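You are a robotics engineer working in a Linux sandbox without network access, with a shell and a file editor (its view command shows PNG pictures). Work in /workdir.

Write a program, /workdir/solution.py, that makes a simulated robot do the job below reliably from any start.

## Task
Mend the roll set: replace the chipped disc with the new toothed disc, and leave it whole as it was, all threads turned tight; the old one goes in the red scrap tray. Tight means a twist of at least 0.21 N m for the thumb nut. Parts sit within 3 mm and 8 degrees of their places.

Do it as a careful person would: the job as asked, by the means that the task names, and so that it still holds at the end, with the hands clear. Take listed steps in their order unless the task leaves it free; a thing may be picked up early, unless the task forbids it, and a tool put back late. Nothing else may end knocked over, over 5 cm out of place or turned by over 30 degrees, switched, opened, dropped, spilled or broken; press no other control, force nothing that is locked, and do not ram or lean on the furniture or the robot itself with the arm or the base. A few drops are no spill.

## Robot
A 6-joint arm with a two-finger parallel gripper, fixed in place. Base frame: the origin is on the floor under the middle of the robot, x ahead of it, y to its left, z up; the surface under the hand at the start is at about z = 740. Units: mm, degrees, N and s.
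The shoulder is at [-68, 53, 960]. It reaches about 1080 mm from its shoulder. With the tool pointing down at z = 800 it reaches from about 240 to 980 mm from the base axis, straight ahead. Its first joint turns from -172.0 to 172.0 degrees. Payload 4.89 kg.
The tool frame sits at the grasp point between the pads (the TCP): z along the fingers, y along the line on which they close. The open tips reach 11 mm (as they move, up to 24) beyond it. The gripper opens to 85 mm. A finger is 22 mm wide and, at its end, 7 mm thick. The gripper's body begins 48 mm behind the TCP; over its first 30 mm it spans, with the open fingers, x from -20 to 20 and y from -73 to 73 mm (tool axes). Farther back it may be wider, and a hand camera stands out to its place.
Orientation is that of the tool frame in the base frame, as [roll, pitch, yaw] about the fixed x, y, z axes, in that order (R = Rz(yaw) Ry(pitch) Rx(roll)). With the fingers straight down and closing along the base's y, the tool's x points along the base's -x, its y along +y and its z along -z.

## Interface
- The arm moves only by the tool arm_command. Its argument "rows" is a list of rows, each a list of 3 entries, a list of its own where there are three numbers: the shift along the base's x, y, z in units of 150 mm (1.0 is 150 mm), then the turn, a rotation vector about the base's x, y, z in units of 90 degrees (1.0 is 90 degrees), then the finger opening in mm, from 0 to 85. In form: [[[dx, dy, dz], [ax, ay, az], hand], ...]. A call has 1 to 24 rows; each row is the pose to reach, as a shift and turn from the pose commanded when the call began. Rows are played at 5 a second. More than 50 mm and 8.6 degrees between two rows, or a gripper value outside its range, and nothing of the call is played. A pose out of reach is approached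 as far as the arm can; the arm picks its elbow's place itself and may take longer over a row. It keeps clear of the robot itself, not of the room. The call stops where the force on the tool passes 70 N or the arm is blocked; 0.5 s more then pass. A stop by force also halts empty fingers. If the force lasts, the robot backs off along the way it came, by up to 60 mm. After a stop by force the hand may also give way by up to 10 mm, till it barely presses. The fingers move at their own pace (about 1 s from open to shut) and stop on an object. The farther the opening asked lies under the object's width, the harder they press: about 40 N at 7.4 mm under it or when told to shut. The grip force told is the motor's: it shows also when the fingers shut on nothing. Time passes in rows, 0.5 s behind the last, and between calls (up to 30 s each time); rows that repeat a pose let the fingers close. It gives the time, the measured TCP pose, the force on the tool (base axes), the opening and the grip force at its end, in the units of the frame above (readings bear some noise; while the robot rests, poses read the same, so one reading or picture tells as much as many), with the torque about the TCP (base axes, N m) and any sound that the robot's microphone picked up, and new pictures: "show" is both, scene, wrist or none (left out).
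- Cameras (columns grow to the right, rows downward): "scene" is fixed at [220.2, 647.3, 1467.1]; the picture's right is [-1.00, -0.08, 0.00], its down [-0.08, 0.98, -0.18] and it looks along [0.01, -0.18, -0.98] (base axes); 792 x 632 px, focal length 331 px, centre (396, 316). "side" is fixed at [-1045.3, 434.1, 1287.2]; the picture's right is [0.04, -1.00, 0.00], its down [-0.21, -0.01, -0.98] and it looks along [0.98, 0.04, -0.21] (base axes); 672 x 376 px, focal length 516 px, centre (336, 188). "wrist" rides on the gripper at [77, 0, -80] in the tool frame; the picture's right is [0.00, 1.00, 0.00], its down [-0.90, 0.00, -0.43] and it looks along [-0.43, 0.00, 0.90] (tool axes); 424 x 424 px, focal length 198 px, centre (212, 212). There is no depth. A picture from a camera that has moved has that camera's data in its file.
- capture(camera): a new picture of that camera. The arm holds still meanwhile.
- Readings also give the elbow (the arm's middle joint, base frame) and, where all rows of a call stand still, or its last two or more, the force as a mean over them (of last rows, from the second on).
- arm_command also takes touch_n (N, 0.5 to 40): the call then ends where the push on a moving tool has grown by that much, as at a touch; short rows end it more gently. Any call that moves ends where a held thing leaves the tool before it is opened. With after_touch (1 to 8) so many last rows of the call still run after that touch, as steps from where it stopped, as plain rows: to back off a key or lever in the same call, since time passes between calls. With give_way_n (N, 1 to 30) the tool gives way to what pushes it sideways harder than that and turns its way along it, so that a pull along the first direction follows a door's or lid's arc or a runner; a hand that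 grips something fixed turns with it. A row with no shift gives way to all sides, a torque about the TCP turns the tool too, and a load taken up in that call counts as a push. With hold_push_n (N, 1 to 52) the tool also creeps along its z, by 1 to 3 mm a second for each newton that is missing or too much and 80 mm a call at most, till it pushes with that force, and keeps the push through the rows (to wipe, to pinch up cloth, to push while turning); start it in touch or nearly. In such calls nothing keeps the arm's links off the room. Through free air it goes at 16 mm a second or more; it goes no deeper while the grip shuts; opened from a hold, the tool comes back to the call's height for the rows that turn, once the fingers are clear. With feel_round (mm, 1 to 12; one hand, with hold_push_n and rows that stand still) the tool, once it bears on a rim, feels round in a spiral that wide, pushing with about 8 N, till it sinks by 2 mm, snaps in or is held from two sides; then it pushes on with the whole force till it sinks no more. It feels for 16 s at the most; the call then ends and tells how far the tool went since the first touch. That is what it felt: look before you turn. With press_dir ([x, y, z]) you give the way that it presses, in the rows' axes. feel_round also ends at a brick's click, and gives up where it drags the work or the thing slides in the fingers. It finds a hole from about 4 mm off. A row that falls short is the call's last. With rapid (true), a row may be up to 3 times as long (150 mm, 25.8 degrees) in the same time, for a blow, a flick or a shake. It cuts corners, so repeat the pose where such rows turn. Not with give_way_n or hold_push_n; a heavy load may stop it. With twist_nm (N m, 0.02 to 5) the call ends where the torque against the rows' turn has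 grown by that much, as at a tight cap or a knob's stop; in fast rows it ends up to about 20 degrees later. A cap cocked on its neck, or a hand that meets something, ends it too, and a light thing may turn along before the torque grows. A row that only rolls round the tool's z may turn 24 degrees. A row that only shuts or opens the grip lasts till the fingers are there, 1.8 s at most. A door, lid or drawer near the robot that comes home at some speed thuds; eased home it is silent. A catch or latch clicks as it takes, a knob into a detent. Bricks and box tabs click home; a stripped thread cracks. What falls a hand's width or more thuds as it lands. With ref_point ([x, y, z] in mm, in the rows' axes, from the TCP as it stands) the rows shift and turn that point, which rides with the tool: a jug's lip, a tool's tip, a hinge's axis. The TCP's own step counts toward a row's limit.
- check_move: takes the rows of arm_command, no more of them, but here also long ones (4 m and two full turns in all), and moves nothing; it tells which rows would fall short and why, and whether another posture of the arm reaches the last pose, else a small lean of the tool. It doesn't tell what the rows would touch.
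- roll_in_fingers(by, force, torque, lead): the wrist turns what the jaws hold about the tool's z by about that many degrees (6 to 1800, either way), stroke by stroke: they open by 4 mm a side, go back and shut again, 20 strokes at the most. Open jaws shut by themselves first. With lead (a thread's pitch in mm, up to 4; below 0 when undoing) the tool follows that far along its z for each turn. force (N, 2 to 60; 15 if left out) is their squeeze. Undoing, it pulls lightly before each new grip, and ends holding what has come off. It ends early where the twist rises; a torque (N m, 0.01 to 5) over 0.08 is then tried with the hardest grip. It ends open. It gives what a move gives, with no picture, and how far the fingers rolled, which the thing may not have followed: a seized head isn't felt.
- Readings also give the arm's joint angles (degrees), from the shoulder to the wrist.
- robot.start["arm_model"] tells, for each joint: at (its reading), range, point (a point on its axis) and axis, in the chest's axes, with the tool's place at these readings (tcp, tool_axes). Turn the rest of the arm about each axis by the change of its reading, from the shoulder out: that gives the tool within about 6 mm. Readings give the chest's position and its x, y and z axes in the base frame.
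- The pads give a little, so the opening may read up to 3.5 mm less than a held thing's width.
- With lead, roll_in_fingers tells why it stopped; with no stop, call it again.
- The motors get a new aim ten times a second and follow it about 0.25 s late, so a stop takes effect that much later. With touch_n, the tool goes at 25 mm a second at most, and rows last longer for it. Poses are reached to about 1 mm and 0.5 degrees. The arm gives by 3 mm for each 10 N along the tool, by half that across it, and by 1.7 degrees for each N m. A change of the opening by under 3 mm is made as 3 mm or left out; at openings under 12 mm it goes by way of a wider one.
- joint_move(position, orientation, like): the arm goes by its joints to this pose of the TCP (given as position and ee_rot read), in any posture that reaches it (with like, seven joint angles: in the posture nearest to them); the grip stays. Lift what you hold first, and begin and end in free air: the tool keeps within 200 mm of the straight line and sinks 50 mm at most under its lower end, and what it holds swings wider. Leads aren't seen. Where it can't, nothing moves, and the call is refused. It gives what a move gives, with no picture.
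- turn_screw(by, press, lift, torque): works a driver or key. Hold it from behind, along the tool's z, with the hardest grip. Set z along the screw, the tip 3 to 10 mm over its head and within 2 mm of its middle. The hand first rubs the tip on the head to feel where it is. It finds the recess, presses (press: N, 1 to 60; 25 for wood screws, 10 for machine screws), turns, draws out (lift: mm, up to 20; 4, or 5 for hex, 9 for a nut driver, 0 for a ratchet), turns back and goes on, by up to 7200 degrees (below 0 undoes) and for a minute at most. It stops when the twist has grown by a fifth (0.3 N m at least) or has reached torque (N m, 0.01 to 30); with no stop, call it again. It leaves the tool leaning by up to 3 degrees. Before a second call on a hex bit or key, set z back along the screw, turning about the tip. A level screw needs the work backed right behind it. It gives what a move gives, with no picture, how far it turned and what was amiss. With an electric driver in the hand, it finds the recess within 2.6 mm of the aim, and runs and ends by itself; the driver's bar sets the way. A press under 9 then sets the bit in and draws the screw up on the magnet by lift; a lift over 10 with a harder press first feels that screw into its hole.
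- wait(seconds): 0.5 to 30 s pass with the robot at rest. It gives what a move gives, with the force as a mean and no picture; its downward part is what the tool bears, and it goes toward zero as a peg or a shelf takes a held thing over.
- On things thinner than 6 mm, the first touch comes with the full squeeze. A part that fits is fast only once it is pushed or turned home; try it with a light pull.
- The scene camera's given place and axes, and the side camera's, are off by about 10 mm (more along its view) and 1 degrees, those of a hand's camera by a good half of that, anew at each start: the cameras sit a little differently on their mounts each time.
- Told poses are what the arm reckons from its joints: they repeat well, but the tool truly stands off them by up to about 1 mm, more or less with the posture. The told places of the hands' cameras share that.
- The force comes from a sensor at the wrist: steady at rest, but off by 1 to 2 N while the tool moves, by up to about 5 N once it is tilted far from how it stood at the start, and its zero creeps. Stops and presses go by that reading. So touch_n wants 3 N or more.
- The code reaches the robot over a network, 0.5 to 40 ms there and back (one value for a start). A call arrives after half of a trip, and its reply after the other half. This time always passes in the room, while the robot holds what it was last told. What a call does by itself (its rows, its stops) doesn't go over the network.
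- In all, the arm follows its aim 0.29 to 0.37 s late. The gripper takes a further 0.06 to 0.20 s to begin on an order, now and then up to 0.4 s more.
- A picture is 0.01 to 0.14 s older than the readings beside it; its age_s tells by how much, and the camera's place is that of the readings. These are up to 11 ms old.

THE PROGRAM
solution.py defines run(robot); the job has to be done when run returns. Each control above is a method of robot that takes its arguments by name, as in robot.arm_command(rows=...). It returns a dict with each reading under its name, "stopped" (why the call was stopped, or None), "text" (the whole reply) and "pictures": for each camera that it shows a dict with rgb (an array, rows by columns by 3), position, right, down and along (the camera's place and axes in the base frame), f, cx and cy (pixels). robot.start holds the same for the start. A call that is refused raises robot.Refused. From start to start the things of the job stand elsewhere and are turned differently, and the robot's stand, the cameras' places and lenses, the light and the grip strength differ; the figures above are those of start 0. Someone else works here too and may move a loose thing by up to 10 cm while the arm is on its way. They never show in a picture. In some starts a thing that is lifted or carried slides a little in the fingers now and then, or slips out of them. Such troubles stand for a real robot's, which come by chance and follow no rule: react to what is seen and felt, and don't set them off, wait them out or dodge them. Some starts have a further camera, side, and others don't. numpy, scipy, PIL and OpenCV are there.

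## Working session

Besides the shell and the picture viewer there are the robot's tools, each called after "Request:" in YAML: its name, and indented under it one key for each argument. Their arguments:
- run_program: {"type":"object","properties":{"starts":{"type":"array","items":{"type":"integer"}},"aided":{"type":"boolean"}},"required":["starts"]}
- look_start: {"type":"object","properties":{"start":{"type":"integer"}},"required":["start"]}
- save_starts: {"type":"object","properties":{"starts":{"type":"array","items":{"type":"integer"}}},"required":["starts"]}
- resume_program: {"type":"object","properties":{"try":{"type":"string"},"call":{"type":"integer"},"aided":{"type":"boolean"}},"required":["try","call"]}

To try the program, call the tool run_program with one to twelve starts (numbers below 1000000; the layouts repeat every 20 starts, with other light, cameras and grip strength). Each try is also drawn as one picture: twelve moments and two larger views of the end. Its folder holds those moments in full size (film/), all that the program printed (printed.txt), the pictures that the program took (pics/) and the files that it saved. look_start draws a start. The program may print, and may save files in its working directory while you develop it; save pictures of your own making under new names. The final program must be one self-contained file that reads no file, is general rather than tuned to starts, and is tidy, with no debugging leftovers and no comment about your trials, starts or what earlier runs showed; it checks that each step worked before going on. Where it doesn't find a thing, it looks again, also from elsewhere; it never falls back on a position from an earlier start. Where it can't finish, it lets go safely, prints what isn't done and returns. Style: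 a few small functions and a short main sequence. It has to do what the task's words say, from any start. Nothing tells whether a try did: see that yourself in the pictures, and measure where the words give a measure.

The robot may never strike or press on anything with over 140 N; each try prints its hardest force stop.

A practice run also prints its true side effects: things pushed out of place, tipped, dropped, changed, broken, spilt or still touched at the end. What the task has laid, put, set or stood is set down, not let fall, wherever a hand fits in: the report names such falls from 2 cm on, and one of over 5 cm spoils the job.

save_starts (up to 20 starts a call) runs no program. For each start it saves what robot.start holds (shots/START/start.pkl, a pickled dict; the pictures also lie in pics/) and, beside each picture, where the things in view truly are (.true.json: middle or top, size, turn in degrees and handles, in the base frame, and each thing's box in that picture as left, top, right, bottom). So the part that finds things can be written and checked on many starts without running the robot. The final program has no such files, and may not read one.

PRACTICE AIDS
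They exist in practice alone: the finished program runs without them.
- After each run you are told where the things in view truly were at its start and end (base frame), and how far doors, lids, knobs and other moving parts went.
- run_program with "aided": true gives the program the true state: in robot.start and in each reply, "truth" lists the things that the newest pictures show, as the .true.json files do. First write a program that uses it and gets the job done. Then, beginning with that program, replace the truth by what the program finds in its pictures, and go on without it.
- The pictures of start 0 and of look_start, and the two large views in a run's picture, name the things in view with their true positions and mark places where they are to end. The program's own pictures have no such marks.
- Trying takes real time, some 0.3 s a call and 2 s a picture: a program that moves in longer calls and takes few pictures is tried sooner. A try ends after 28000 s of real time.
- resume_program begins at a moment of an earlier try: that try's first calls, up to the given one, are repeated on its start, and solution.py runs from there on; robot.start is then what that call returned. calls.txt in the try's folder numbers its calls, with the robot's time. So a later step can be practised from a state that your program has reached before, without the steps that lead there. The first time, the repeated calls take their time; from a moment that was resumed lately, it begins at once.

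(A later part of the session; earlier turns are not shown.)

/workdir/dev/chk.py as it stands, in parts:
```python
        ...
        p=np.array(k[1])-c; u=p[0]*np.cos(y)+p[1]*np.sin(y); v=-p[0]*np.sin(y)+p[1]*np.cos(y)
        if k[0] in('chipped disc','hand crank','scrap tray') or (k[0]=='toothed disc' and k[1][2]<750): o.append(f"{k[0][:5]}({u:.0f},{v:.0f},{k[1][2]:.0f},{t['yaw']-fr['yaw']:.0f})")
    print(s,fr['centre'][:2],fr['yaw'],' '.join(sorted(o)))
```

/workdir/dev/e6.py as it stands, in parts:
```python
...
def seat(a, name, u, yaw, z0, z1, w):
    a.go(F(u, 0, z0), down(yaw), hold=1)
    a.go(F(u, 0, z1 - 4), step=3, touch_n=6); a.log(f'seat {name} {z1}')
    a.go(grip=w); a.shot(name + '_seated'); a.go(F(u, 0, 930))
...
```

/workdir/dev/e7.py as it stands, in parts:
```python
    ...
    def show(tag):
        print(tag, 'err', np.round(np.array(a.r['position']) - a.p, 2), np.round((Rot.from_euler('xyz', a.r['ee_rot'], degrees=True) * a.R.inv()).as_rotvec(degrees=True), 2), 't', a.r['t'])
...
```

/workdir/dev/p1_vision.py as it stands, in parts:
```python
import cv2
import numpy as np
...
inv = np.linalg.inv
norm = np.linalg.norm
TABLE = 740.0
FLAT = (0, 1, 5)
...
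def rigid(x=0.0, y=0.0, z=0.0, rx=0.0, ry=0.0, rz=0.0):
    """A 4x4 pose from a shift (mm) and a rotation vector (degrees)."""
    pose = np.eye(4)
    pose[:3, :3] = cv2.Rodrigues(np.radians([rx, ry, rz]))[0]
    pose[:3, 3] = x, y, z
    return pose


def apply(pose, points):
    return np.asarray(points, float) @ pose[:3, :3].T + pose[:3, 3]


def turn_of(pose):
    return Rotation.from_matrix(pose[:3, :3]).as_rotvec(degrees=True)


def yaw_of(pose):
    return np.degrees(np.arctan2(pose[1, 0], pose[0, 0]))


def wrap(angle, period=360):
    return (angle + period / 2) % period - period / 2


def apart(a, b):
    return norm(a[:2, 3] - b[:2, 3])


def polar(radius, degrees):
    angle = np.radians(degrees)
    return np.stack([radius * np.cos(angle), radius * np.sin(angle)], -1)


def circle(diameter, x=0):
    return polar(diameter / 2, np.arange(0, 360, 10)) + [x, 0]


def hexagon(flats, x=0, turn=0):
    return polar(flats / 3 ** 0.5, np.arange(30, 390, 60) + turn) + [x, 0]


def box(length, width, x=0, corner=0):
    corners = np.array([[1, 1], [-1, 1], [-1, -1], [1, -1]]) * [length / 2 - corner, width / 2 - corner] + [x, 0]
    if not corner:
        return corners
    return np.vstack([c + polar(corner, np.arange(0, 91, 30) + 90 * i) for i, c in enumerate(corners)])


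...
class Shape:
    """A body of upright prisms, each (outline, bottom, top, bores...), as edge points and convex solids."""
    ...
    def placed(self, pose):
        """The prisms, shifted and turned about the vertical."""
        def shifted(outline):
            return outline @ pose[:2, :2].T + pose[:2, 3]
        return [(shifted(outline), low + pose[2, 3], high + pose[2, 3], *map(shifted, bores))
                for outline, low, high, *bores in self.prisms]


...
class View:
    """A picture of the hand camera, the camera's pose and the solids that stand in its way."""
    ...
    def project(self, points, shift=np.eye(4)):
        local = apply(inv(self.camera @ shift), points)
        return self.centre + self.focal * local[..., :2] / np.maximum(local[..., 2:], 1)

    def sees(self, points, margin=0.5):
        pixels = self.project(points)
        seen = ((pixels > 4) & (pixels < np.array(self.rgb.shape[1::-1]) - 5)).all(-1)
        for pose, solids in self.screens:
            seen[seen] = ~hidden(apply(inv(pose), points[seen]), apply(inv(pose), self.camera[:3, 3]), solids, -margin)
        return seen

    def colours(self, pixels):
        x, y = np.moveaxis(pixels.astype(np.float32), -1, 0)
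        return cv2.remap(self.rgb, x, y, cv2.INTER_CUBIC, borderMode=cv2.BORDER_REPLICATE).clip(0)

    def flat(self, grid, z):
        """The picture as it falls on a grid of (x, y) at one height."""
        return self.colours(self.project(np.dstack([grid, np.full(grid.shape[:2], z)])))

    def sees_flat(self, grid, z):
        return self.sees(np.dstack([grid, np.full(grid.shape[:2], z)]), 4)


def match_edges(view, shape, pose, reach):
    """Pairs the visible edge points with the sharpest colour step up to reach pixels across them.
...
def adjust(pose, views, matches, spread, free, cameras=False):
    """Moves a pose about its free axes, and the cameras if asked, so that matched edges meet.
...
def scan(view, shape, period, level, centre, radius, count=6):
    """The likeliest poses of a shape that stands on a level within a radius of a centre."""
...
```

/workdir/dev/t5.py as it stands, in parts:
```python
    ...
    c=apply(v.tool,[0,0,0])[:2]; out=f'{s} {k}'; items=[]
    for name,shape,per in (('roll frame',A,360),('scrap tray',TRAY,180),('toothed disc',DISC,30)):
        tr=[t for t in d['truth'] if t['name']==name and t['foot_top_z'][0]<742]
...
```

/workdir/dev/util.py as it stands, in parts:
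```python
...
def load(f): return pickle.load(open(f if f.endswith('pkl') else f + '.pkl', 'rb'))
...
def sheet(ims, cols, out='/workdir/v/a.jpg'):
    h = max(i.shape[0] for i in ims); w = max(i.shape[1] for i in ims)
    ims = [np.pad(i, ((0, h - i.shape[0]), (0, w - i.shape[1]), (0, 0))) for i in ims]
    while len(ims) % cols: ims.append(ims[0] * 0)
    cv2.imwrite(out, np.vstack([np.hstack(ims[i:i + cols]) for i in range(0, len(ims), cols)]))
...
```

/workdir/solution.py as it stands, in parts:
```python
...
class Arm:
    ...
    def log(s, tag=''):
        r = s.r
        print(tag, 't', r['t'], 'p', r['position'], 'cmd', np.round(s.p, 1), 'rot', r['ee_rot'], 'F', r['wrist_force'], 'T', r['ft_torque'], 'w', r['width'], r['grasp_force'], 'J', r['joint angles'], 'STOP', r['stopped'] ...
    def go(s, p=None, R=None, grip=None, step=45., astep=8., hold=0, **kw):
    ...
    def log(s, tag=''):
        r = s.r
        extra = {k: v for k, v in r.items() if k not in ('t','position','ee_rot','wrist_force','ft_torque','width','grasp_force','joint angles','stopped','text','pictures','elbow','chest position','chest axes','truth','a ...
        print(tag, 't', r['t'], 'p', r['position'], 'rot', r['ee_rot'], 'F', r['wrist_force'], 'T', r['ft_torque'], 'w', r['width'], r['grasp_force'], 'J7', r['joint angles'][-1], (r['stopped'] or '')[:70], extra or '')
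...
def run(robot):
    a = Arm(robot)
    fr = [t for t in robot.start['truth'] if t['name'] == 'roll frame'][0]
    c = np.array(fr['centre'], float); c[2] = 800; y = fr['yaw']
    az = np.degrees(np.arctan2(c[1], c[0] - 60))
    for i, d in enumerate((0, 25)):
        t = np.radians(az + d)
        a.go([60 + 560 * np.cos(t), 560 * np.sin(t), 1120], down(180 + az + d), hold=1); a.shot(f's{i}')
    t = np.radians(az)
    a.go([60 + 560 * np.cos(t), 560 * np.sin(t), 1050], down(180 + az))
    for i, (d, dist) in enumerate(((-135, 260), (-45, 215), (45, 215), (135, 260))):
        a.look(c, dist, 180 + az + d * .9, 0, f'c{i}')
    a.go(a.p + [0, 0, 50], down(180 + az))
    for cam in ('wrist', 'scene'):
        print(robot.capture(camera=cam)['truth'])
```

```bash
cd /workdir && cat > dev/p2_things.py <<'E'


def chroma(rgb):
    """Redness and yellowness as one complex number that doesn't depend on brightness."""
    logs = np.log(rgb + 4)
    return logs[..., 0] - logs[..., 1] + 1j * (logs[..., 1] - logs[..., 2])


def colour_name(rgb):
    tint = chroma(rgb)
    if tint.real > 0.4:
        return 'red' if tint.imag < 0.3 else 'rust'
    if tint.imag > 0.45 + tint.real:
        return 'brass'
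    if rgb.min() > 190:
        return 'glint'
    return 'blue' if tint.real + tint.imag < -0.35 else 'dark' if rgb.max() < 85 else 'grey'


# ---------------------------------------------------------------- the things

@dataclass(eq=False)
class Kind:
    shape: Shape
    period: float        # it looks the same after this turn
    face: list           # points on its upper face
    colours: tuple       # what that face may look like
    width: float = 0     # between the fingers, which close along its y
    height: float = 0    # of the TCP over its bottom when it is gripped
    twins: tuple = (0,)  # turns after which it looks nearly the same


@dataclass(eq=False)
class Thing:
    name: str
    kind: Kind
    seat: np.ndarray = None  # its place in the frame
    entry: float = 0         # the height in the frame at which it clears its shafts or studs
    seated: bool = True
    pose: np.ndarray = None


def ring(radius, z):
    return [[x, y, z] for x, y in circle(2 * radius)]


TEETH = np.vstack([polar(np.array([20.1, 24.1, 24.1, 20.1]), tooth + np.array([-9, -4, 4, 9]))
                   for tooth in range(0, 360, 30)])
BORE = hexagon(14.4)
STUDS, SHAFTS = (-76, 76), (-20, 20)

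DISC = Kind(Shape((TEETH, 0, 10, BORE)), 60, ring(14, 10), ('grey', 'glint', 'dark'), 48, 23, (0, 30))
CHIPPED = Kind(DISC.shape, 60, DISC.face, ('rust',), 48, 23, (0, 30))
COLLAR = Kind(Shape((circle(28), 0, 10, BORE)), 60, ring(11, 10), ('dark', 'grey'), 28, 25.3, (0, 15, 30, 45))
NUT = Kind(Shape((circle(30), 3, 14, circle(8))), 30, ring(9, 14), ('brass', 'glint'), 29.5, 25.5)
PLATE = Kind(Shape((box(184, 40), 0, 10, *[circle(8.2, x) for x in STUDS], *[circle(16.5, x) for x in SHAFTS]),
                   *[(circle(28.2, x), 10, 26, circle(16.5, x)) for x in SHAFTS]),
             180, [[x, y, 10] for x in (-60, -50, 50, 60) for y in (-12, 0, 12)], ('blue', 'grey'), 40, 24)
CRANK = Kind(Shape((circle(27), 0, 18, hexagon(14.4, turn=30)), (box(56, 15.2, 38.3), 0, 5), (circle(16.4, 58), 6, 37)),
             360, ring(11, 18), ('red', 'rust'), 27, 29)
TRAY = Kind(Shape((box(130, 100, corner=12), 2, 24, box(122, 92, corner=9))), 180, ring(38, 4), ('red',))
BARE_FRAME = [(box(198.6, 89), 0, 14.8), (hexagon(10, -20), 16, 104), (hexagon(10, 20, 10), 16, 82),
              *[(circle(16, x), 16, 57) for x in STUDS], *[(circle(6.3, x), 57, 80) for x in STUDS],
              *DISC.shape.placed(rigid(-20, 0, 26)), *COLLAR.shape.placed(rigid(-20, 0, 36)),
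              *COLLAR.shape.placed(rigid(20, 0, 26, rz=10))]
FRAME_FACE = [[x, y, 16] for x in range(-90, 91, 15) for y in (-35, 35)]


def frame_kind(parts):
    """The frame with those parts that sit on it."""
    prisms = [prism for part in parts if part.seated for prism in part.kind.shape.placed(part.seat)]
    return Kind(Shape(*BARE_FRAME, *prisms), 360, FRAME_FACE, ('blue', 'grey', 'glint'), twins=(0, 180))


def looks_like(view, kind, pose):
    face = apply(pose, kind.face)
    seen = view.sees(face)
    return seen.mean() > 0.25 and colour_name(np.median(view.colours(view.project(face[seen])[None])[0], 0)) in kind.colours


class Table:
    """A map of where the pictures have shown the bare table top."""
    CELL = 5
    AXIS = np.arange(-1300, 1300, CELL)
    GRID = np.dstack(np.meshgrid(AXIS, AXIS))

    def __init__(self):
        self.tint = None
        self.bare = np.zeros(self.GRID.shape[:2], bool)
        self.room = self.depth = np.zeros(self.bare.shape)

    def add(self, view):
        tints = chroma(cv2.blur(view.flat(self.GRID, TABLE), (2, 2)))
        away = norm(self.GRID - view.camera[:2, 3], axis=2)
        seen = away < 800
        seen[seen] = view.sees_flat(self.GRID[seen][None], TABLE)[0]
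        if self.tint is None:
            below = tints[seen & (away < 150)]
            self.tint = complex(np.median(below.real), np.median(below.imag))
        ratio = tints / self.tint
        self.bare |= ndimage.binary_opening(seen & (ratio.real > 0.5) & (abs(np.angle(ratio)) < 0.4), iterations=2)
        self.room = ndimage.distance_transform_edt(self.bare) * self.CELL
        labels, _ = ndimage.label(self.bare)
        top = np.argwhere(labels == labels.flat[self.room.argmax()])[:, ::-1].astype(np.int32)
        outline = cv2.fillConvexPoly(np.zeros(self.bare.shape, np.uint8), cv2.convexHull(top), 1)
        self.depth = ndimage.distance_transform_edt(outline) * self.CELL

    def read(self, layer, points):
        """A layer's values at points: room is the way to anything that isn't bare, depth that to the table's edge."""
        cells = ((np.asarray(points)[..., :2] - self.AXIS[0]) / self.CELL).round().astype(int).clip(0, len(self.AXIS) - 1)
        return layer[cells[..., 1], cells[..., 0]]


# ---------------------------------------------------------------- the arm

TRAVEL, SURVEY = 900.0, 1130.0
ARM_AXIS = np.array([60.0, 0.0])
ROLL_LIMIT = 160
DOWN = rigid(rx=180)


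class Setback(Exception):
    """A step went wrong in a way that a new try may mend."""


class Stuck(Exception):
    """The job can't be finished."""


def bearing(point):
    return np.degrees(np.arctan2(point[1] - ARM_AXIS[1], point[0] - ARM_AXIS[0]))


def upright(point, z, yaw=None):
    """The tool pointing down; its camera stands towards yaw, or else towards the robot."""
    return rigid(point[0], point[1], z, rz=bearing(point) + 180 if yaw is None else yaw) @ DOWN


def raised(pose, by):
    return rigid(z=by) @ pose


def at_height(pose, z):
    return raised(pose, z - pose[2, 3])


def wrist_roll(pose):
    """The angle of the last joint at a pose of the tool."""
    shoulder = bearing(pose[:2, 3]) - np.degrees(np.arcsin(133 / max(norm(pose[:2, 3] - ARM_AXIS), 200)))
    return wrap(shoulder - yaw_of(pose) + 180)


class Arm:
    def __init__(self, robot):
        self.robot, self.reading = robot, robot.start
        self.aim, self.opening = self.measured(), 85.0
        self.mount = np.eye(4)
        self.part = self.hold = None  # what is held, and its pose in the tool frame

    def measured(self):
        pose = rigid(*self.reading['position'])
        pose[:3, :3] = Rotation.from_euler('xyz', self.reading['ee_rot'], degrees=True).as_matrix()
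        return pose

    def row(self, pose):
        return [((pose - self.aim)[:3, 3] / 150).tolist(), (turn_of(pose @ inv(self.aim)) / 90).tolist(), self.opening]

    def reaches(self, pose):
        return 'short' not in self.robot.check_move(rows=[self.row(pose)])['text']

    def play(self, poses, **options):
        """Goes through poses in one call. Returns why the call stopped, if it did."""
        self.reading = self.robot.arm_command(rows=[self.row(pose) for pose in poses], **options)
        stopped = self.reading['stopped']
        self.aim = self.measured() if stopped or 'hold_push_n' in options else poses[-1]
        if self.part and abs(self.reading['width'] - self.part.kind.width) > 5:
            part, self.part = self.part, None
            part.pose = rigid(*self.aim[:2, 3], TABLE, rz=yaw_of(self.aim @ self.hold))
            raise Setback('it slipped from the fingers')
        return stopped

    def path(self, goal, step):
        """A straight way to a goal that keeps the last joint within its range."""
        start = self.aim
        spin = wrap(yaw_of(goal) - yaw_of(start))
        spin += 360 * round((self.reading['joint angles'][-1] - spin - wrist_roll(goal)) / 360)
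        shift, tilt = (goal - start)[:3, 3], turn_of(inv(start) @ rigid(rz=-spin) @ goal)
        count = int(max(norm(shift) / step, (abs(spin) + norm(tilt)) / 8)) + 1
        poses = []
        for share in np.arange(1, count + 1) / count:
            pose = rigid(rz=share * spin) @ start @ rigid(0, 0, 0, *(share * tilt))
            pose[:3, 3] = start[:3, 3] + share * shift
            poses.append(pose)
        return poses

    def follow(self, poses, **options):
        for first in range(0, len(poses), 20):
            stopped = self.play(poses[first:first + 20], **options)
            if stopped:
                return stopped

    def move(self, goal, step=45):
        stopped = self.follow(self.path(goal, step))
        if stopped:
            raise Setback(f'the arm stopped on its way ({stopped})')
        error = (self.measured() - goal)[:3, 3], turn_of(self.measured() @ inv(goal))
        self.aim = rigid(0, 0, 0, *(0.25 * error[1])) @ goal
        self.aim[:3, 3] = goal[:3, 3] + 0.25 * error[0]

    def lower(self, goal, force=5, step=2.5):
        """Goes down to a goal or to a touch. Returns the height that was left."""
        if self.follow(self.path(goal, step), touch_n=force):
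            self.aim = at_height(goal, self.aim[2, 3])
        return self.reading['position'][2] - goal[2, 3]

    def travel(self, goal):
        """Rises clear of the work before it goes over to a goal."""
        height = max(TRAVEL, min(goal[2, 3], self.aim[2, 3]))
        if self.aim[2, 3] < height - 5:
            self.move(at_height(self.aim, height), 20)
        self.move(at_height(goal, max(height, goal[2, 3])))
        if goal[2, 3] < height - 1:
            self.move(goal)

    def grip(self, opening):
        self.opening = float(opening)
        self.play([self.aim])

    def release(self):
        part, self.part = self.part, None
        self.grip(part.kind.width + 11)

    def spin(self, degrees, rise=0.0, **options):
        """Rolls the tool about its axis, anticlockwise as seen from above. Returns why it stopped, if it did."""
        shares = np.linspace(0, 1, int(abs(degrees) / 23) + 2)[1:]
        axis, start = -self.aim[:3, 2], self.aim
        rows = [[(axis * share * rise / 150).tolist(), (axis * share * degrees / 90).tolist(), self.opening] for share in shares]
        before = self.reading['joint angles'][-1]
        self.reading = self.robot.arm_command(rows=rows, **options)
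        share = (before - self.reading['joint angles'][-1]) / degrees if self.reading['stopped'] else 1
        self.aim = start @ rigid(z=-share * rise, rz=-share * degrees)
        return self.reading['stopped']

    def look(self):
        view = View(self.robot.capture(camera='wrist')['pictures']['wrist'], self.mount, self.reading['width'])
        if self.part:
            view.screens.append((view.tool @ self.hold, self.part.kind.shape.solids))
        return view
E
cat > dev/p3_job.py <<'E'


# ---------------------------------------------------------------- finding things

GOOD, FAIR = 0.62, 0.4
PITCH, THREAD = 1.25, 7.0
NEEDED_TWIST, AIMED_TWIST = 0.26, 0.35


class Bench:
    """The arm, the table and what is known of the things on it."""

    def __init__(self, robot):
        self.arm, self.table = Arm(robot), Table()
        self.covers = [Thing('hand crank', CRANK, rigid(-20, 0, 83, rz=-90), 104),
                       Thing('left thumb nut', NUT, rigid(-76, 0, 67), 80),
                       Thing('right thumb nut', NUT, rigid(76, 0, 67), 80),
                       Thing('bearing plate', PLATE, rigid(0, 0, 57), 104),
                       Thing('upper disc', DISC, rigid(-20, 0, 46), 104),
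                       Thing('spacing collar', COLLAR, rigid(20, 0, 46, rz=10), 82)]
        self.chipped = Thing('chipped disc', CHIPPED, rigid(20, 0, 36, rz=10), 82)
        self.new = Thing('new disc', DISC, self.chipped.seat, 82, seated=False)
        self.parts = [*self.covers, self.chipped, self.new]
        self.frame = Thing('roll frame', frame_kind(self.parts), seated=False)
        self.tray = Thing('scrap tray', TRAY, seated=False)

    def set_seated(self, part, seated):
        part.seated = seated
        self.frame.kind = frame_kind(self.parts)

    def others(self, thing):
        return [other for other in (self.frame, self.tray, *self.parts)
                if other is not thing and not other.seated and other.pose is not None]

    def room(self, points, thing):
        """The way from points to the nearest thing but this one."""
        ways = [self.table.read(self.table.room, points)]
        for other in self.others(thing):
            local = (points[..., :2] - other.pose[:2, 3]) @ other.pose[:2, :2]
            corners = other.kind.shape.points[:, :2]
            ways.append(norm(local - local.clip(corners.min(0), corners.max(0)), axis=-1))
        return np.min(ways, 0)


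def sightings(bench, view, thing, guesses):
    """Those guesses that settle on the thing in a view, as (quality, pose), the best first."""
    kind, found = thing.kind, []
    for guess in guesses:
        pose, quality = max((fit(kind.shape, guess @ rigid(rz=turn), [view]) for turn in kind.twins), key=lambda f: f[1])
        around = bench.table.read(bench.table.bare, apply(pose, ring(kind.shape.radius + 12, 0)))
        taken = any(other.kind.shape is kind.shape and apart(other.pose, pose) < 10 for other in bench.others(thing))
        if quality > FAIR and around.mean() > 0.25 and not taken and looks_like(view, kind, pose):
            found.append((quality, pose))
    return sorted(found, key=lambda sighting: -sighting[0])


def spot(bench, view, thing, radius=130):
    """Updates a thing's pose from a view. Returns whether it was seen."""
    known = thing.pose is not None
    found = sightings(bench, view, thing, [thing.pose] if known else [])
    if not found or found[0][0] < GOOD:
        centre = thing.pose[:2, 3] if known else view.tool[:2, 3]
        guesses = scan(view, thing.kind.shape, thing.kind.period, TABLE, centre, radius)
        found = sorted(found + sightings(bench, view, thing, guesses), key=lambda sighting: -sighting[0])
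    if found:
        pose = found[0][1]
        turn = yaw_of(thing.pose) - yaw_of(pose) if known else 0
        thing.pose = pose @ rigid(rz=turn - wrap(turn, thing.kind.period))
    return bool(found)


def overviews(bench, radius=640):
    """Views from high on an arc round the robot, as far as the table goes."""
    arc = ARM_AXIS + polar(radius, np.arange(-150, 150, 2))
    for number in range(6):
        depth = bench.table.read(bench.table.depth, arc)
        if number and depth.max() < 200:
            return
        station = arc[depth.argmax()]
        arc = arc[norm(arc - station, axis=1) > 220]
        bench.arm.travel(upright(station, SURVEY))
        view = bench.arm.look()
        bench.table.add(view)
        yield view


def search(bench, thing):
    """Looks for a thing from high up: round its last place first, then over all the table."""
    if thing.pose is not None:
        place = thing.pose[:2, 3]
        near = ARM_AXIS + polar(np.clip(norm(place - ARM_AXIS) - 30, 420, 780), bearing(place))
        for turn in (0, 50, -50):
            bench.arm.travel(upright(near, 1020, bearing(near) + 180 + turn))
            if spot(bench, bench.arm.look(), thing, 250):
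                return
    thing.pose = None
    for radius in (640, 760, 520):
        for view in overviews(bench, radius):
            if spot(bench, view, thing, 550):
                return
    raise Stuck(f'the {thing.name} is nowhere to be seen')


def approach(bench, thing, stance):
    """Brings the tool to stance(), which depends on the thing's pose, and sees the thing from there."""
    for _ in range(6):
        goal = stance()
        bench.arm.travel(goal)
        view = bench.arm.look()
        if not spot(bench, view, thing):
            search(bench, thing)
        elif apart(goal, stance()) < 20 and abs(wrap(yaw_of(goal) - yaw_of(stance()))) < 35:
            return view
    raise Setback(f'the {thing.name} is not seen from close by')


def survey(bench):
    """Maps the table and finds the frame, the tray and the new disc."""
    bench.table.add(bench.arm.look())
    views = list(overviews(bench))
    for thing in (bench.frame, bench.tray, bench.new):
        if not any(spot(bench, view, thing, 550) for view in views):
            search(bench, thing)


def calibrate(bench):
    """Finds how the camera truly sits on the hand, from views round the frame."""
    arm, frame = bench.arm, bench.frame
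    stances = [(0, -20, 230, -90), (-70, -10, 190, -90), (70, -10, 190, -90), (10, -40, 180, 0), (-10, -40, 180, 180)]
    for _ in range(3):
        views, matches = [], []
        for x, y, z, yaw in stances:
            view = approach(bench, frame, lambda: within_roll(frame.pose @ upright((x, y), z, yaw)))
            pose, _ = fit(frame.kind.shape, frame.pose, [view], range(6))
            views.append(view)
            matches.append(match_edges(view, frame.kind.shape, pose, 2))
        pose, _ = adjust(frame.pose, views, matches, 5, FLAT, cameras=True)
        frame.pose, _ = fit(frame.kind.shape, pose, views, cameras=True)
        if all(fit(frame.kind.shape, frame.pose, [view], (), [1.5])[1] > FAIR for view in views):
            arm.mount = inv(views[0].told) @ views[0].camera
            return
    raise Stuck('the views of the frame do not agree')


# ---------------------------------------------------------------- taking and setting down

def within_roll(pose):
    roll = wrist_roll(pose)
    return pose @ rigid(rz=np.clip(roll, -ROLL_LIMIT, ROLL_LIMIT) - roll)


def within_reach(arm, pose):
    """The pose, leaning outward about the fingers' closing line where the arm's reach asks for it."""
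    for lean in range(0, 25, 4):
        leaning = raised(pose, lean / 5) @ rigid(ry=-lean)
        if arm.reaches(at_height(leaning, TRAVEL)):
            return leaning
    raise Stuck('a thing lies out of reach')


def table_grip(bench, part):
    """The tool's pose for gripping a loose part, with room for the fingers and the camera."""
    def merit(tool):
        fingers = apply(tool, [[0, side * (part.kind.width / 2 + 15), 0] for side in (-1, 1)])
        return (min(bench.room(apply(tool, [80, 0, 0]), part), 50) + 3 * min(bench.room(fingers, part).min(), 20)
                - 0.2 * abs(wrist_roll(tool) + 12))
    grips = [part.pose @ upright((0, 0), part.kind.height, turn) for turn in range(0, 360, part.kind.period)]
    return within_reach(bench.arm, within_roll(max(grips, key=merit)))


def seat_grip(bench, part, hold=None):
    """The tool's pose with the part on its seat; the camera stands off the frame's right end if the wrist allows."""
    hold = inv(upright((0, 0), part.kind.height, 0)) if hold is None else hold
    grips = [bench.frame.pose @ part.seat @ rigid(rz=turn) @ inv(hold) for turn in range(0, 360, part.kind.period)]

    def cost(tool):
        turn = wrap(yaw_of(tool) - yaw_of(bench.frame.pose))
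        return abs(wrap(turn, 180)) + 0.1 * abs(turn) + 1000 * (abs(wrist_roll(tool)) > ROLL_LIMIT + 8)
    return min(grips, key=cost)


def close_on(bench, part):
    """Grips the part and measures how it lies in the fingers."""
    arm = bench.arm
    arm.grip(part.kind.width - 10)
    view = arm.look()
    pose, quality = fit(part.kind.shape, part.pose, [view])
    if abs(arm.reading['width'] - part.kind.width) > 3.5 or quality < FAIR or not looks_like(view, part.kind, pose):
        arm.grip(part.kind.width + 11)
        raise Setback('the fingers did not close on it')
    arm.part, arm.hold = part, inv(view.tool) @ pose


def reach_down(arm, goal):
    if arm.lower(goal, step=4) > 1.5:
        raise Setback('the fingers met something on their way down')


def pick_loose(bench, part):
    arm = bench.arm
    arm.opening = part.kind.width + 12
    approach(bench, part, lambda: at_height(table_grip(bench, part), TRAVEL))
    goal = table_grip(bench, part)
    arm.travel(raised(goal, 35))
    if not spot(bench, arm.look(), part) or apart(goal, part.pose) > 8:
        raise Setback('it is no longer where it was')
    goal = table_grip(bench, part)
    arm.travel(raised(goal, 30)) if abs(wrap(yaw_of(goal) - yaw_of(arm.aim))) > 20 else arm.move(raised(goal, 30))
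    reach_down(arm, goal)
    close_on(bench, part)


def pick_seated(bench, part):
    arm = bench.arm
    arm.opening = part.kind.width + 12
    approach(bench, bench.frame, lambda: at_height(seat_grip(bench, part), TRAVEL))
    part.pose = bench.frame.pose @ part.seat
    goal = seat_grip(bench, part)
    if part.kind is NUT:
        goal = goal @ rigid(rz=ROLL_LIMIT - wrist_roll(goal))
    arm.travel(at_height(goal, TRAVEL))
    arm.move(raised(goal, 22))
    reach_down(arm, goal)
    if part.kind is NUT:
        unscrew(bench, part)
    close_on(bench, part)
    bench.set_seated(part, False)
    clear = raised(arm.aim, part.entry + TABLE - part.pose[2, 3] + 5)
    if arm.lower(clear, 25, 4) < -3:
        raise Setback('it sticks on the frame')


def set_down(arm, place):
    """Lowers the held part onto a surface until it bears, and lets go."""
    part, goal = arm.part, place @ inv(arm.hold)
    arm.travel(raised(goal, 14))
    arm.lower(raised(goal, -6), 4, 2)
    arm.release()
    part.pose = place
    arm.travel(at_height(arm.aim, TRAVEL))


def parking_place(bench, part):
    """A free place for the held part, near the frame but far from anything it could be taken for."""
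    table, points = bench.table, Table.GRID[::2, ::2].reshape(-1, 2)
    reach = norm(points - ARM_AXIS, axis=1)
    points = points[(reach > 420) & (reach < 800) & (table.read(table.depth, points) > 120)]
    cost = norm(points - bench.frame.pose[:2, 3], axis=1) + 0.5 * norm(points - ARM_AXIS, axis=1)
    cost += 30 * (part.kind.shape.radius + 65 - bench.room(points, part)).clip(0)
    for other in bench.others(part):
        if other.kind is part.kind:
            cost += 5 * (230 - norm(points - other.pose[:2, 3], axis=1)).clip(0)
    point = points[cost.argmin()]
    return rigid(*point, TABLE, rz=bearing(point) + 180)


def park(bench, part):
    set_down(bench.arm, parking_place(bench, part))
    if not spot(bench, bench.arm.look(), part):
        raise Setback('it is not seen where it was set down')


def scrap(bench, part):
    arm, tray = bench.arm, bench.tray

    def place():
        return rigid(*tray.pose[:2, 3], TABLE + 4, rz=bearing(tray.pose[:2, 3]) + 180)

    def stance():
        point = tray.pose[:2, 3]
        return upright(ARM_AXIS + polar(min(norm(point - ARM_AXIS) + 30, 860), bearing(point)), TRAVEL + 40)
    approach(bench, tray, stance)
    set_down(arm, place())
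    part.pose, quality = fit(part.kind.shape, part.pose, [arm.look()])
    if quality < 0.25:
        raise Setback('it is not seen in the tray')


# ---------------------------------------------------------------- threads

def unscrew(bench, nut):
    """Turns a nut stroke by stroke until it follows a light pull."""
    arm, rise = bench.arm, PITCH * 2 * ROLL_LIMIT / 360
    for stroke in range(1, 13):
        arm.grip(NUT.width - 10)
        if arm.spin(2 * ROLL_LIMIT, rise):
            raise Setback('the hand stopped while undoing it')
        if stroke * rise > THREAD - 1:
            start, force = arm.aim, arm.reading['wrist_force'][2]
            arm.play([raised(start, 2)] * 2)
            if force - arm.reading['wrist_force'][2] < 2.5:
                nut.pose = arm.measured() @ inv(upright((0, 0), NUT.height, 0))
                return
            arm.play([start])
        arm.grip(NUT.width + 11)
        arm.spin(-2 * ROLL_LIMIT)
    raise Stuck(f'the {nut.name} does not come off')


def regrip_nut(arm, goal):
    """Takes a nut anew with the wrist wound back. Returns the twist sensor's zero."""
    arm.grip(NUT.width + 11)
    arm.spin(arm.reading['joint angles'][-1] + ROLL_LIMIT)
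    arm.move(goal @ rigid(rz=yaw_of(goal) - yaw_of(arm.aim)))
    zero = arm.reading['ft_torque'][2]
    arm.grip(NUT.width - 10)
    return zero


def tighten(arm, zero):
    """Turns on in small steps until the twist is high enough or the fingers slip. Returns the highest twist."""
    highest = 0
    for _ in range(20):
        arm.spin(-1.5)
        twist = arm.reading['ft_torque'][2] - zero
        highest = max(highest, twist)
        if twist > AIMED_TWIST or twist < highest - 0.12:
            break
    return highest


def screw_down(bench, nut):
    arm, drop = bench.arm, PITCH * 2 * ROLL_LIMIT / 360
    seated = bench.frame.pose @ nut.seat @ upright((0, 0), NUT.height, 0)
    left = THREAD
    arm.part = None
    for _ in range(14):
        zero = regrip_nut(arm, raised(seated, left))
        start = arm.aim
        if not left or arm.spin(-2 * ROLL_LIMIT, -min(drop + 0.7, left), twist_nm=0.15):
            left = 0
            if arm.reading['joint angles'][-1] < ROLL_LIMIT - 20 and tighten(arm, zero) > NEEDED_TWIST:
                arm.grip(NUT.width + 11)
                return
        left = max(left - drop, 0.01)
    raise Stuck(f'the {nut.name} does not turn tight')


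# ---------------------------------------------------------------- fitting

def check_hold(arm, view):
    """Makes sure that the part still lies in the fingers as it was gripped."""
    pose = view.tool @ arm.hold
    view.screens = view.screens[:1]
    now, quality = fit(arm.part.kind.shape, pose, [view])
    if quality < FAIR or apart(now, pose) > 0.8:
        raise Setback('it has slid in the fingers')


def insert(arm, goal):
    """Lowers the held part to its seat; where it catches, it feels for the way in."""
    for attempt in range(4):
        if arm.lower(raised(goal, -4), 6) < 5.5:
            return
        if attempt % 2 == 0:
            arm.play([arm.aim] * 2, hold_push_n=8, feel_round=3)
        else:
            turns = 2 if arm.part.kind is PLATE else 12
            arm.play([arm.aim @ rigid(rz=turns * np.sin(np.radians(a))) for a in range(15, 361, 15)], hold_push_n=6)
        goal = at_height(arm.aim, goal[2, 3])
    raise Setback('it does not go onto its seat')


def install(bench, part):
    arm = bench.arm
    aside = rigid(y=-70 if part.kind is PLATE else 0)

    def stance():
        return at_height(bench.frame.pose @ aside @ inv(bench.frame.pose) @ seat_grip(bench, part, arm.hold), TRAVEL)
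    check_hold(arm, approach(bench, bench.frame, stance))
    goal = seat_grip(bench, part, arm.hold)
    arm.travel(raised(goal, part.entry - part.seat[2, 3] + 6))
    insert(arm, raised(goal, THREAD if part.kind is NUT else 0))
    if part.kind is NUT:
        screw_down(bench, part)
    else:
        arm.release()
    bench.set_seated(part, True)
    arm.travel(at_height(arm.aim, TRAVEL))


def transfer(bench, part, put):
    """Takes a part from wherever it is and puts it, trying anew after a setback."""
    for _ in range(8):
        try:
            if bench.arm.part:
                park(bench, part)
            (pick_seated if part.seated else pick_loose)(bench, part)
            put(bench, part)
            return
        except Setback as setback:
            print(f'{part.name}: {setback}; trying again')
    raise Stuck(f'the {part.name} could not be moved')


def run(robot):
    bench = Bench(robot)
    survey(bench)
    calibrate(bench)
    for part in bench.covers:
        transfer(bench, part, park)
    transfer(bench, bench.chipped, scrap)
    for part in [bench.new, *reversed(bench.covers)]:
        transfer(bench, part, install)
    bench.arm.travel(upright(bench.frame.pose[:2, 3], 1000))
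E
cat > dev/hook.py <<'E'


# ======================= development hook (not part of the final program)
import pickle as _pk, functools as _ft, traceback as _tb, time as _time
np.set_printoptions(suppress=True, linewidth=220, precision=2)
_LOG = open('log.txt', 'w'); _REC = []; _S = dict(depth=0, t=0, pic=0, call=0)
def _v(T): return None if T is None else np.round([*T[:3, 3], *turn_of(T)], 2)
def _p(T): return None if T is None else np.round([*T[:3, 3], yaw_of(T)], 2)
def _log(*a): print(f"{_S['t']:6.1f} #{_S['call']:<3d}" + ' ' * _S['depth'], *a, file=_LOG); _LOG.flush()
class _Robot:
    def __init__(s, robot): s._r = robot; s.start = robot.start; s.Refused = robot.Refused
    def __getattr__(s, name):
        def call(**kw):
            r = getattr(s._r, name)(**kw); _S['call'] += 1; _S['t'] = r.get('t', _S['t'])
            c = dict(r); c['pictures'] = {k: {**p, 'rgb': cv2.imencode('.png', p['rgb'])[1]} for k, p in (r.get('pictures') or {}).items()}
            _REC.append((name, kw, c))
            if name == 'capture': _log('PIC', len(_REC) - 1)
            elif name == 'check_move':
                if not _S.get('cm') or 'short' in r['text']: _S['cm'] = 1; _log('check', {k: v for k, v in r.items() if k != 'truth'})
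            else:
                o = {k: v for k, v in kw.items() if k != 'rows'}; snd = [l for l in r['text'].split('\n') if 'sound' in l.lower() or 'heard' in l.lower()]
                _log('.', len(kw.get('rows', [])), o or '', r['position'], r['ee_rot'], 'F', r['wrist_force'], 'T', r['ft_torque'][2], 'w', r['width'], r['grasp_force'], 'j7', r['joint angles'][-1], (r['stopped'] or '')[:90], *snd)
            return r
        return call
def _wrap(name, show=None):
    f = globals()[name]
    @_ft.wraps(f)
    def g(*a, **k):
        th = [x.name for x in a if isinstance(x, Thing)]
        if not show: _log('>', name, *th)
        _S['depth'] += 1
        try: r = f(*a, **k)
        except Setback as e: _log('!! SETBACK', name, e); raise
        finally: _S['depth'] -= 1
        if show: _log('=', name, *th, show(r, *a))
        return r
    globals()[name] = g
_fit = fit
def fit(*a, **k):
    r = _fit(*a, **k); _S['fit'] = (a[1], r); return r
def _lastfit(): g, (p, q) = _S['fit']; return f'moved {_v(inv(g) @ p)} q {q:.2f}'
_ch = check_hold
def check_hold(*a):
    try: return _ch(*a)
    finally: _log('= hold', _lastfit())
for _n in 'survey search transfer pick_loose pick_seated park scrap install unscrew screw_down'.split(): _wrap(_n)
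_wrap('sightings', lambda r, b, v, t, g: f'{len(g)} guesses ' + ' '.join(f'{q:.2f} {_p(p)}' for q, p in r[:2]) + ('' if r or not g else ' last ' + _lastfit()))
_wrap('calibrate', lambda r, b: f'mount {_v(b.arm.mount)} frame {_v(b.frame.pose)}')
_wrap('close_on', lambda r, b, p: f'hold {_v(DOWN @ b.arm.hold)} ' + _lastfit())
_wrap('insert', lambda r, arm, goal: f'off {_v(inv(goal) @ arm.measured())}')
_wrap('tighten', lambda r, *a: f'twist {r:.2f}')
_run = run
def run(robot):
    t0 = _time.process_time()
    try: _run(_Robot(robot))
    except Exception: print(_tb.format_exc()[-600:])
    _pk.dump(dict(start=robot.start, calls=_REC), open('rec.pkl', 'wb'))
    print('end t', _S['t'], 'cpu', round(_time.process_time() - t0))
E
cat > dev/build.py <<'E'
import sys
d='/workdir/dev/'
s=''.join(open(d+f).read() for f in ('p1_vision.py','p2_things.py','p3_job.py'))
open(d+'sol.py','w').write(s)
if 'final' not in sys.argv: s+=open(d+'hook.py').read()
open('/workdir/solution.py','w').write(s); print(len(s.splitlines()),'lines')
E
sed -i 's/^import cv2$/from dataclasses import dataclass\n\nimport cv2/' dev/p1_vision.py && python3 dev/build.py && cd dev && cat > t6.py <<'E'
from util import *; import sol as G; from sol import *; import time
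class R: pass
ims=[]
for s in (21,23,26,29,30,33,34,36,37,39):
    r=R(); r.start=load(f'/workdir/shots/{s%20}/start'); b=Bench(r); vs=[]
    for k in ('s0','s1'):
        d=load(f'/workdir/runs/009_start{s}/{k}'); v=View(d['pictures']['wrist'],np.eye(4),85); b.table.add(v); vs.append(v)
    im=np.dstack([b.table.bare*120+(b.table.depth>120)*60]*3).astype('u1'); out=str(s)+f' tint {b.table.tint:.2f}'
    for t in (b.frame,b.tray,b.new):
        ok=any(spot(b,v,t,550) for v in vs); out+=f' | {ok} {None if t.pose is None else np.round([*t.pose[:2,3],yaw_of(t.pose)])}'
    for p in b.covers:
        p.pose=parking_place(b,p); p.seated=False
    for t in [b.frame,b.tray,b.new]+b.covers:
        if t.pose is not None:
            for x,y in (apply(t.pose,t.kind.shape.points)[:,:2]+1300)/5: im[int(y),int(x)]=(0,0,255) if t in b.covers else (0,255,0)
    cv2.circle(im,(272,260),5,(255,255,0),-1); ims.append(cv2.resize(im[180:500,220:520][::-1],None,fx=1.05,fy=1.05)); print(out)
sheet(ims,5)
E
python3 t6.py
```

```text
986 lines
21 tint 0.17+0.20j | True [542. 615. -33.] | True [676. 433. 153.] | True [464. 799.   3.]
23 tint 0.16+0.15j | True [522. 546.  -9.] | True [660. 377. 168.] | True [339. 520.   2.]
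26 tint 0.16+0.18j | True [392. 379. -25.] | False None | True [286. 643.  58.]
29 tint 0.19+0.17j | True [541. 319. -32.] | True [685. 438. 134.] | True [335. 545.  47.]
30 tint 0.19+0.19j | True [560. 497. -42.] | False None | True [463. 664.  44.]
33 tint 0.19+0.20j | True [505. 471. -53.] | True [712. 320. 148.] | True [431. 849.  89.]
34 tint 0.16+0.16j | True [360. 522. -99.] | True [596. 402. 140.] | True [149. 770.   0.]
36 tint 0.25+0.26j | True [673. 187. -89.] | True [562. -11.  67.] | True [526. 224.   2.]
37 tint 0.19+0.15j | True [427. 434.  13.] | True [558. 281. 105.] | True [342. 622.  78.]
39 tint 0.19+0.21j | True [ 475.  378. -127.] | True [767. 367. 165.] | True [341. 621.  28.]
```

View /workdir/v/a.jpg

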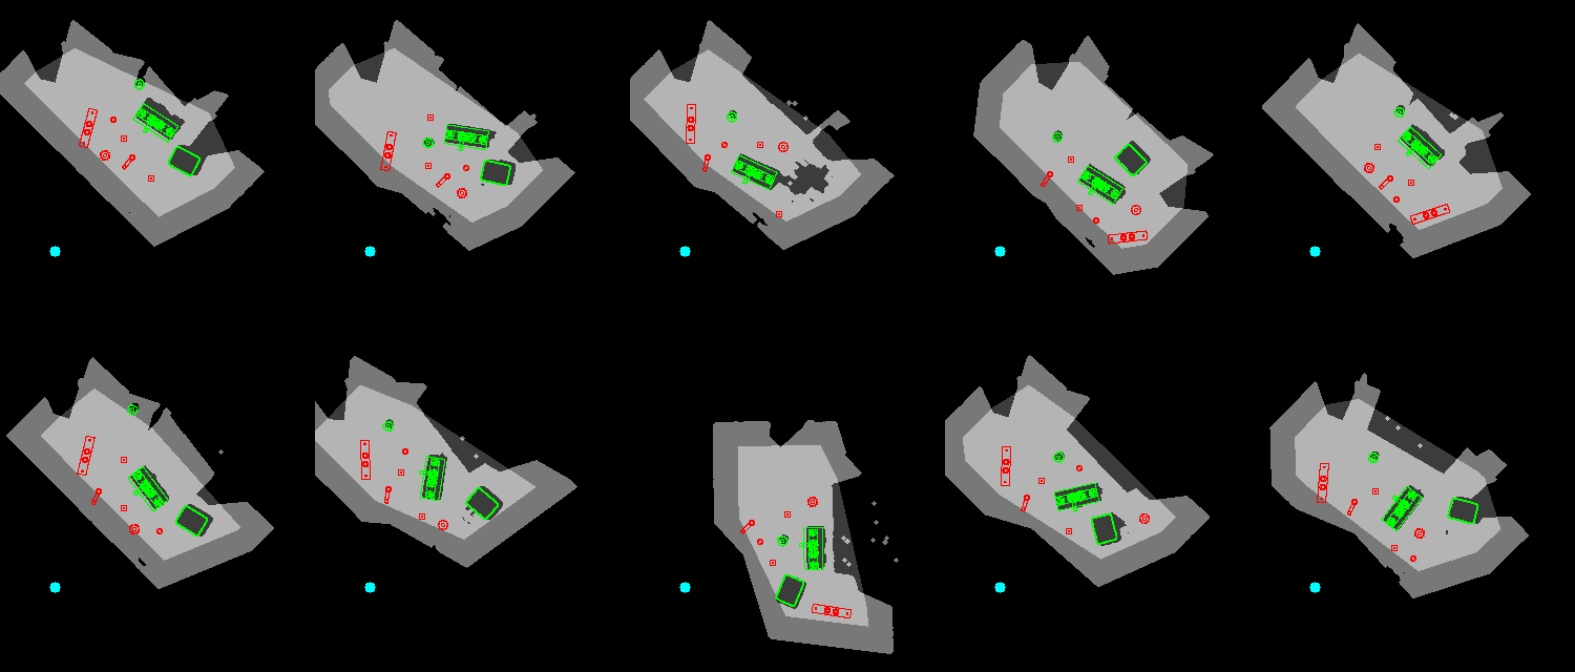

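```bash
cd /workdir && sed -i 's/below = tints\[seen \& (away < 150)\]/below = tints[seen \& (away < 280)]/' dev/p2_things.py && python3 dev/build.py
```

```text
986 lines
```

Request:
run_program:
  starts: [2]
  aided: true

```text
start 2: the program ran to its end; ended at 49 s after 18 calls; force stops 0; side effects: none; picture: runs/010_start2/film.png
truly, at the start (base frame, mm): roll frame middle [357.0, 520.0, 792.0], turned 14.0 degrees; drive gear middle [338.0, 516.0, 761.0], turned 14.0 degrees; drive gear middle [377.0, 525.0, 761.0], turned 24.0 degrees; toothed disc middle [338.0, 516.0, 771.0], turned 14.0 degrees; spacing collar middle [338.0, 516.0, 781.0], turned 14.0 degrees; toothed disc middle [322.0, 716.0, 745.0], turned 43.0 degrees; toothed disc middle [338.0, 516.0, 791.0], turned 14.0 degrees; bearing plate middle [357.0, 520.0, 810.0], turned 14.0 degrees; hand crank middle [344.0, 489.0, 842.0], turned 14.0 degrees; thumb nut middle [284.0, 502.0, 814.0], turned 14.0 degrees; thumb nut middle [431.0, 538.0, 814.0], turned 14.0 degrees; chipped disc middle [377.0, 525.0, 781.0], turned 24.0 degrees; red scrap tray top [617.0, 263.0, 744.0], turned -10.0 degrees
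truly, at the end (base frame, mm): roll frame middle [357.0, 520.0, 792.0], turned 14.0 degrees; drive gear middle [338.0, 516.0, 761.0], turned 14.0 degrees; drive gear middle [377.0, 525.0, 761.0], turned 24.0 degrees; toothed disc middle [338.0, 516.0, 771.0], turned 14.0 degrees; spacing collar middle [338.0, 516.0, 781.0], turned 14.0 degrees; toothed disc middle [322.0, 716.0, 745.0], turned 43.0 degrees; toothed disc middle [338.0, 516.0, 791.0], turned 14.0 degrees; bearing plate middle [357.0, 520.0, 810.0], turned 14.0 degrees; hand crank middle [344.0, 489.0, 842.0], turned 14.0 degrees; thumb nut middle [284.0, 502.0, 814.0], turned 14.0 degrees; thumb nut middle [431.0, 538.0, 814.0], turned 14.0 degrees; chipped disc middle [377.0, 525.0, 781.0], turned 24.0 degrees; red scrap tray top [617.0, 263.0, 744.0], turned -10.0 degrees; scrap tray middle [617.0, 263.0, 752.0], turned -10.0 degrees; leaflet middle [533.0, 829.0, 873.0], turned -48.0 degrees
[1.5])[1] > FAIR for view in views):
           ~~~^^^^^^^^^^^^^^^^^^^^^^^^^^^^^^^^^^^^^^^^^^^^^^^^^
  File "solution.py", line 968, in fit
    r = _fit(*a, **k); _S['fit'] = (a[1], r); return r
  File "solution.py", line 232, in fit
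    pose, quality = adjust(pose, views, matches, 0.3 * reach, free, cameras)
                    ~~~~~~^^^^^^^^^^^^^^^^^^^^^^^^^^^^^^^^^^^^^^^^^^^^^^^^^^
  File "solution.py", line 220, in adjust
    trusted = slopes * weights / (1 + (miss / spread) ** 2)
              ~~~~~~~^~~~~~~~~
ValueError: operands could not be broadcast together with shapes (0,) (1835,) 

end t 48.8 cpu 34
```

```bash
cd /workdir && cut -c1-230 runs/010_start2/log.txt; cat runs/010_start2/calls.txt | head -5
```

```text
   0.0 #0   > survey
   0.0 #1    PIC 0
   2.9 #2    . 10  [257.8, 609.4, 1129.7] [-180.0, 0.0, -108.1] F [0.1, -0.2, -0.5] T -0.01 w 85.3 0.0 j7 -12.0 
   2.9 #3    PIC 2
   4.8 #4    . 5  [454.1, 503.7, 1129.9] [-179.9, 0.0, -128.0] F [-0.4, 0.7, -0.1] T -0.02 w 85.3 0.0 j7 -12.1 
   4.8 #5    PIC 4
   7.5 #6    . 5  [602.0, 340.3, 1130.0] [179.9, 0.1, -148.1] F [0.3, 0.5, -0.2] T -0.01 w 85.3 0.0 j7 -11.9 
   7.5 #7    PIC 6
   7.5 #7    = sightings roll frame 0 guesses 
   7.5 #7    = sightings roll frame 1 guesses 0.75 [364.86 520.29 740.    14.13]
   7.5 #7    = sightings scrap tray 0 guesses 
   7.5 #7    = sightings scrap tray 6 guesses  last moved [-0.27 -2.1   0.    0.    0.   -0.09] q 0.23
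   7.5 #7    = sightings scrap tray 0 guesses 
   7.5 #7    = sightings scrap tray 6 guesses 0.48 [625.1  263.22 740.   171.53]
   7.5 #7    = sightings new disc 0 guesses 
   7.5 #7    = sightings new disc 5 guesses 0.82 [327.48 715.33 740.    73.7 ]
  26.9 #8    . 10  [370.3, 500.4, 970.0] [-179.7, 0.1, -75.9] F [0.1, 0.2, 0.1] T -0.01 w 85.3 0.1 j7 -59.1 
  26.9 #9    PIC 8
  26.9 #9    = sightings roll frame 1 guesses 0.78 [362.27 522.5  740.    14.11]
  29.4 #10   . 2  [297.4, 495.9, 929.8] [179.9, 0.1, -75.9] F [0.4, 0.3, 0.0] T 0.01 w 85.3 0.0 j7 -53.9 
  29.4 #11   PIC 10
  29.4 #11   = sightings roll frame 1 guesses 0.73 [362.16 523.22 740.    14.04]
  33.2 #12   . 4  [431.7, 530.3, 929.8] [-180.0, -0.1, -75.9] F [-0.2, 0.3, -0.2] T -0.02 w 85.3 0.0 j7 -61.1 
  33.2 #13   PIC 12
  33.2 #13   = sightings roll frame 1 guesses 0.69 [362.6  521.76 740.    14.21]
  37.8 #14   . 12  [381.5, 485.5, 920.2] [-179.8, -0.1, 14.2] F [0.2, -0.1, 0.1] T 0.03 w 85.3 0.1 j7 -151.1 
  37.8 #15   PIC 14
  37.8 #15   = sightings roll frame 1 guesses 0.43 [359.39 524.81 740.    14.25]
  37.8 #15   = sightings roll frame 1 guesses 0.76 [353.74 523.47 740.    14.26]
  47.5 #16   . 20  [356.9, 482.7, 919.9] [-180.0, 0.2, -142.4] F [0.5, -0.3, -0.4] T 0.0 w 85.3 0.1 j7 7.1 
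  48.8 #17   . 3  [353.8, 482.2, 920.2] [179.9, 0.2, -165.5] F [0.5, 0.3, -0.1] T 0.01 w 85.3 0.1 j7 30.5 
  48.8 #18   PIC 17
  48.8 #18   = sightings roll frame 1 guesses  last moved [0.53 1.94 0.   0.   0.   0.12] q 0.14
  48.8 #18   = sightings roll frame 1 guesses 0.75 [360.67 514.7  740.    14.  ]
1 0.1 s capture
2 2.9 s arm_command
3 3.0 s capture
4 4.8 s arm_command
5 4.8 s capture
```

```bash
cd /workdir && python3 - <<'E'
f='dev/p3_job.py'; s=open(f).read()
s=s.replace("""        if all(fit(frame.kind.shape, frame.pose, [view], (), [1.5])[1] > FAIR for view in views):
""","""        singles = [fit(frame.kind.shape, frame.pose, [view]) for view in views]
        if all(quality > FAIR and apart(pose, frame.pose) < 1.5 for pose, quality in singles):
""")
open(f,'w').write(s)
E
python3 dev/build.py
```

```text
987 lines
```

Request:
run_program:
  starts: [2]
  aided: true

```text
start 2: the program ran to its end; ended at 429 s after 247 calls; force stops 0; side effects: none; picture: runs/011_start2/film.png
truly, at the start (base frame, mm): roll frame middle [357.0, 520.0, 792.0], turned 14.0 degrees; drive gear middle [338.0, 516.0, 761.0], turned 14.0 degrees; drive gear middle [377.0, 525.0, 761.0], turned 24.0 degrees; toothed disc middle [338.0, 516.0, 771.0], turned 14.0 degrees; spacing collar middle [338.0, 516.0, 781.0], turned 14.0 degrees; toothed disc middle [322.0, 716.0, 745.0], turned 43.0 degrees; toothed disc middle [338.0, 516.0, 791.0], turned 14.0 degrees; bearing plate middle [357.0, 520.0, 810.0], turned 14.0 degrees; hand crank middle [344.0, 489.0, 842.0], turned 14.0 degrees; thumb nut middle [284.0, 502.0, 814.0], turned 14.0 degrees; thumb nut middle [431.0, 538.0, 814.0], turned 14.0 degrees; chipped disc middle [377.0,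 525.0, 781.0], turned 24.0 degrees; red scrap tray top [617.0, 263.0, 744.0], turned -10.0 degrees
truly, at the end (base frame, mm): roll frame middle [357.0, 520.0, 792.0], turned 14.0 degrees; drive gear middle [338.0, 515.0, 761.0], turned 14.0 degrees; drive gear middle [377.0, 525.0, 761.0], turned 23.0 degrees; toothed disc middle [338.0, 515.0, 771.0], turned 14.0 degrees; spacing collar middle [338.0, 515.0, 781.0], turned 14.0 degrees; toothed disc middle [377.0, 524.0, 781.0], turned -156.0 degrees; toothed disc middle [560.0, 511.0, 745.0], turned -134.0 degrees; spacing collar middle [320.0, 380.0, 745.0], turned -118.0 degrees; bearing plate middle [100.0, 589.0, 753.0], turned -94.0 degrees; hand crank middle [411.0, 332.0, 760.0], turned -47.0 degrees; thumb nut middle [189.0, 429.0, 747.0], turned -41.0 degrees; thumb nut middle [499.0, 420.0, 747.0], turned -61.0 degrees; chipped disc middle [619.0, 262.0, 749.0], turned -155.0 degrees; leaflet middle [533.0, 829.0, 873.0], turned -48.0 degrees; scrap tray middle [617.0, 263.0, 752.0], turned -10.0 degrees
new disc: the fingers did not close on it; trying again
rt), TRAVEL))
    ~~~~~~~~^^^^^^^^^^^^^^^^^^^^^^^^^^^^^^^^^^^^^^^^^^^^^^^^^^^^^^^^^^^^^^^^^
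  File "solution.py", line 630, in approach
    goal = stance()
  File "solution.py", line 726, in <lambda>
    approach(bench, part, lambda: at_height(table_grip(bench, part), TRAVEL))
                                            ~~~~~~~~~~^^^^^^^^^^^^^
  File "solution.py", line 692, in table_grip
    return within_reach(bench.arm, within_roll(max(grips, key=merit)))
  File "solution.py", line 682, in within_reach
    raise Stuck('a thing lies out of reach')
<run_path>.Stuck: a thing lies out of reach

end t 429.1 cpu 44
```

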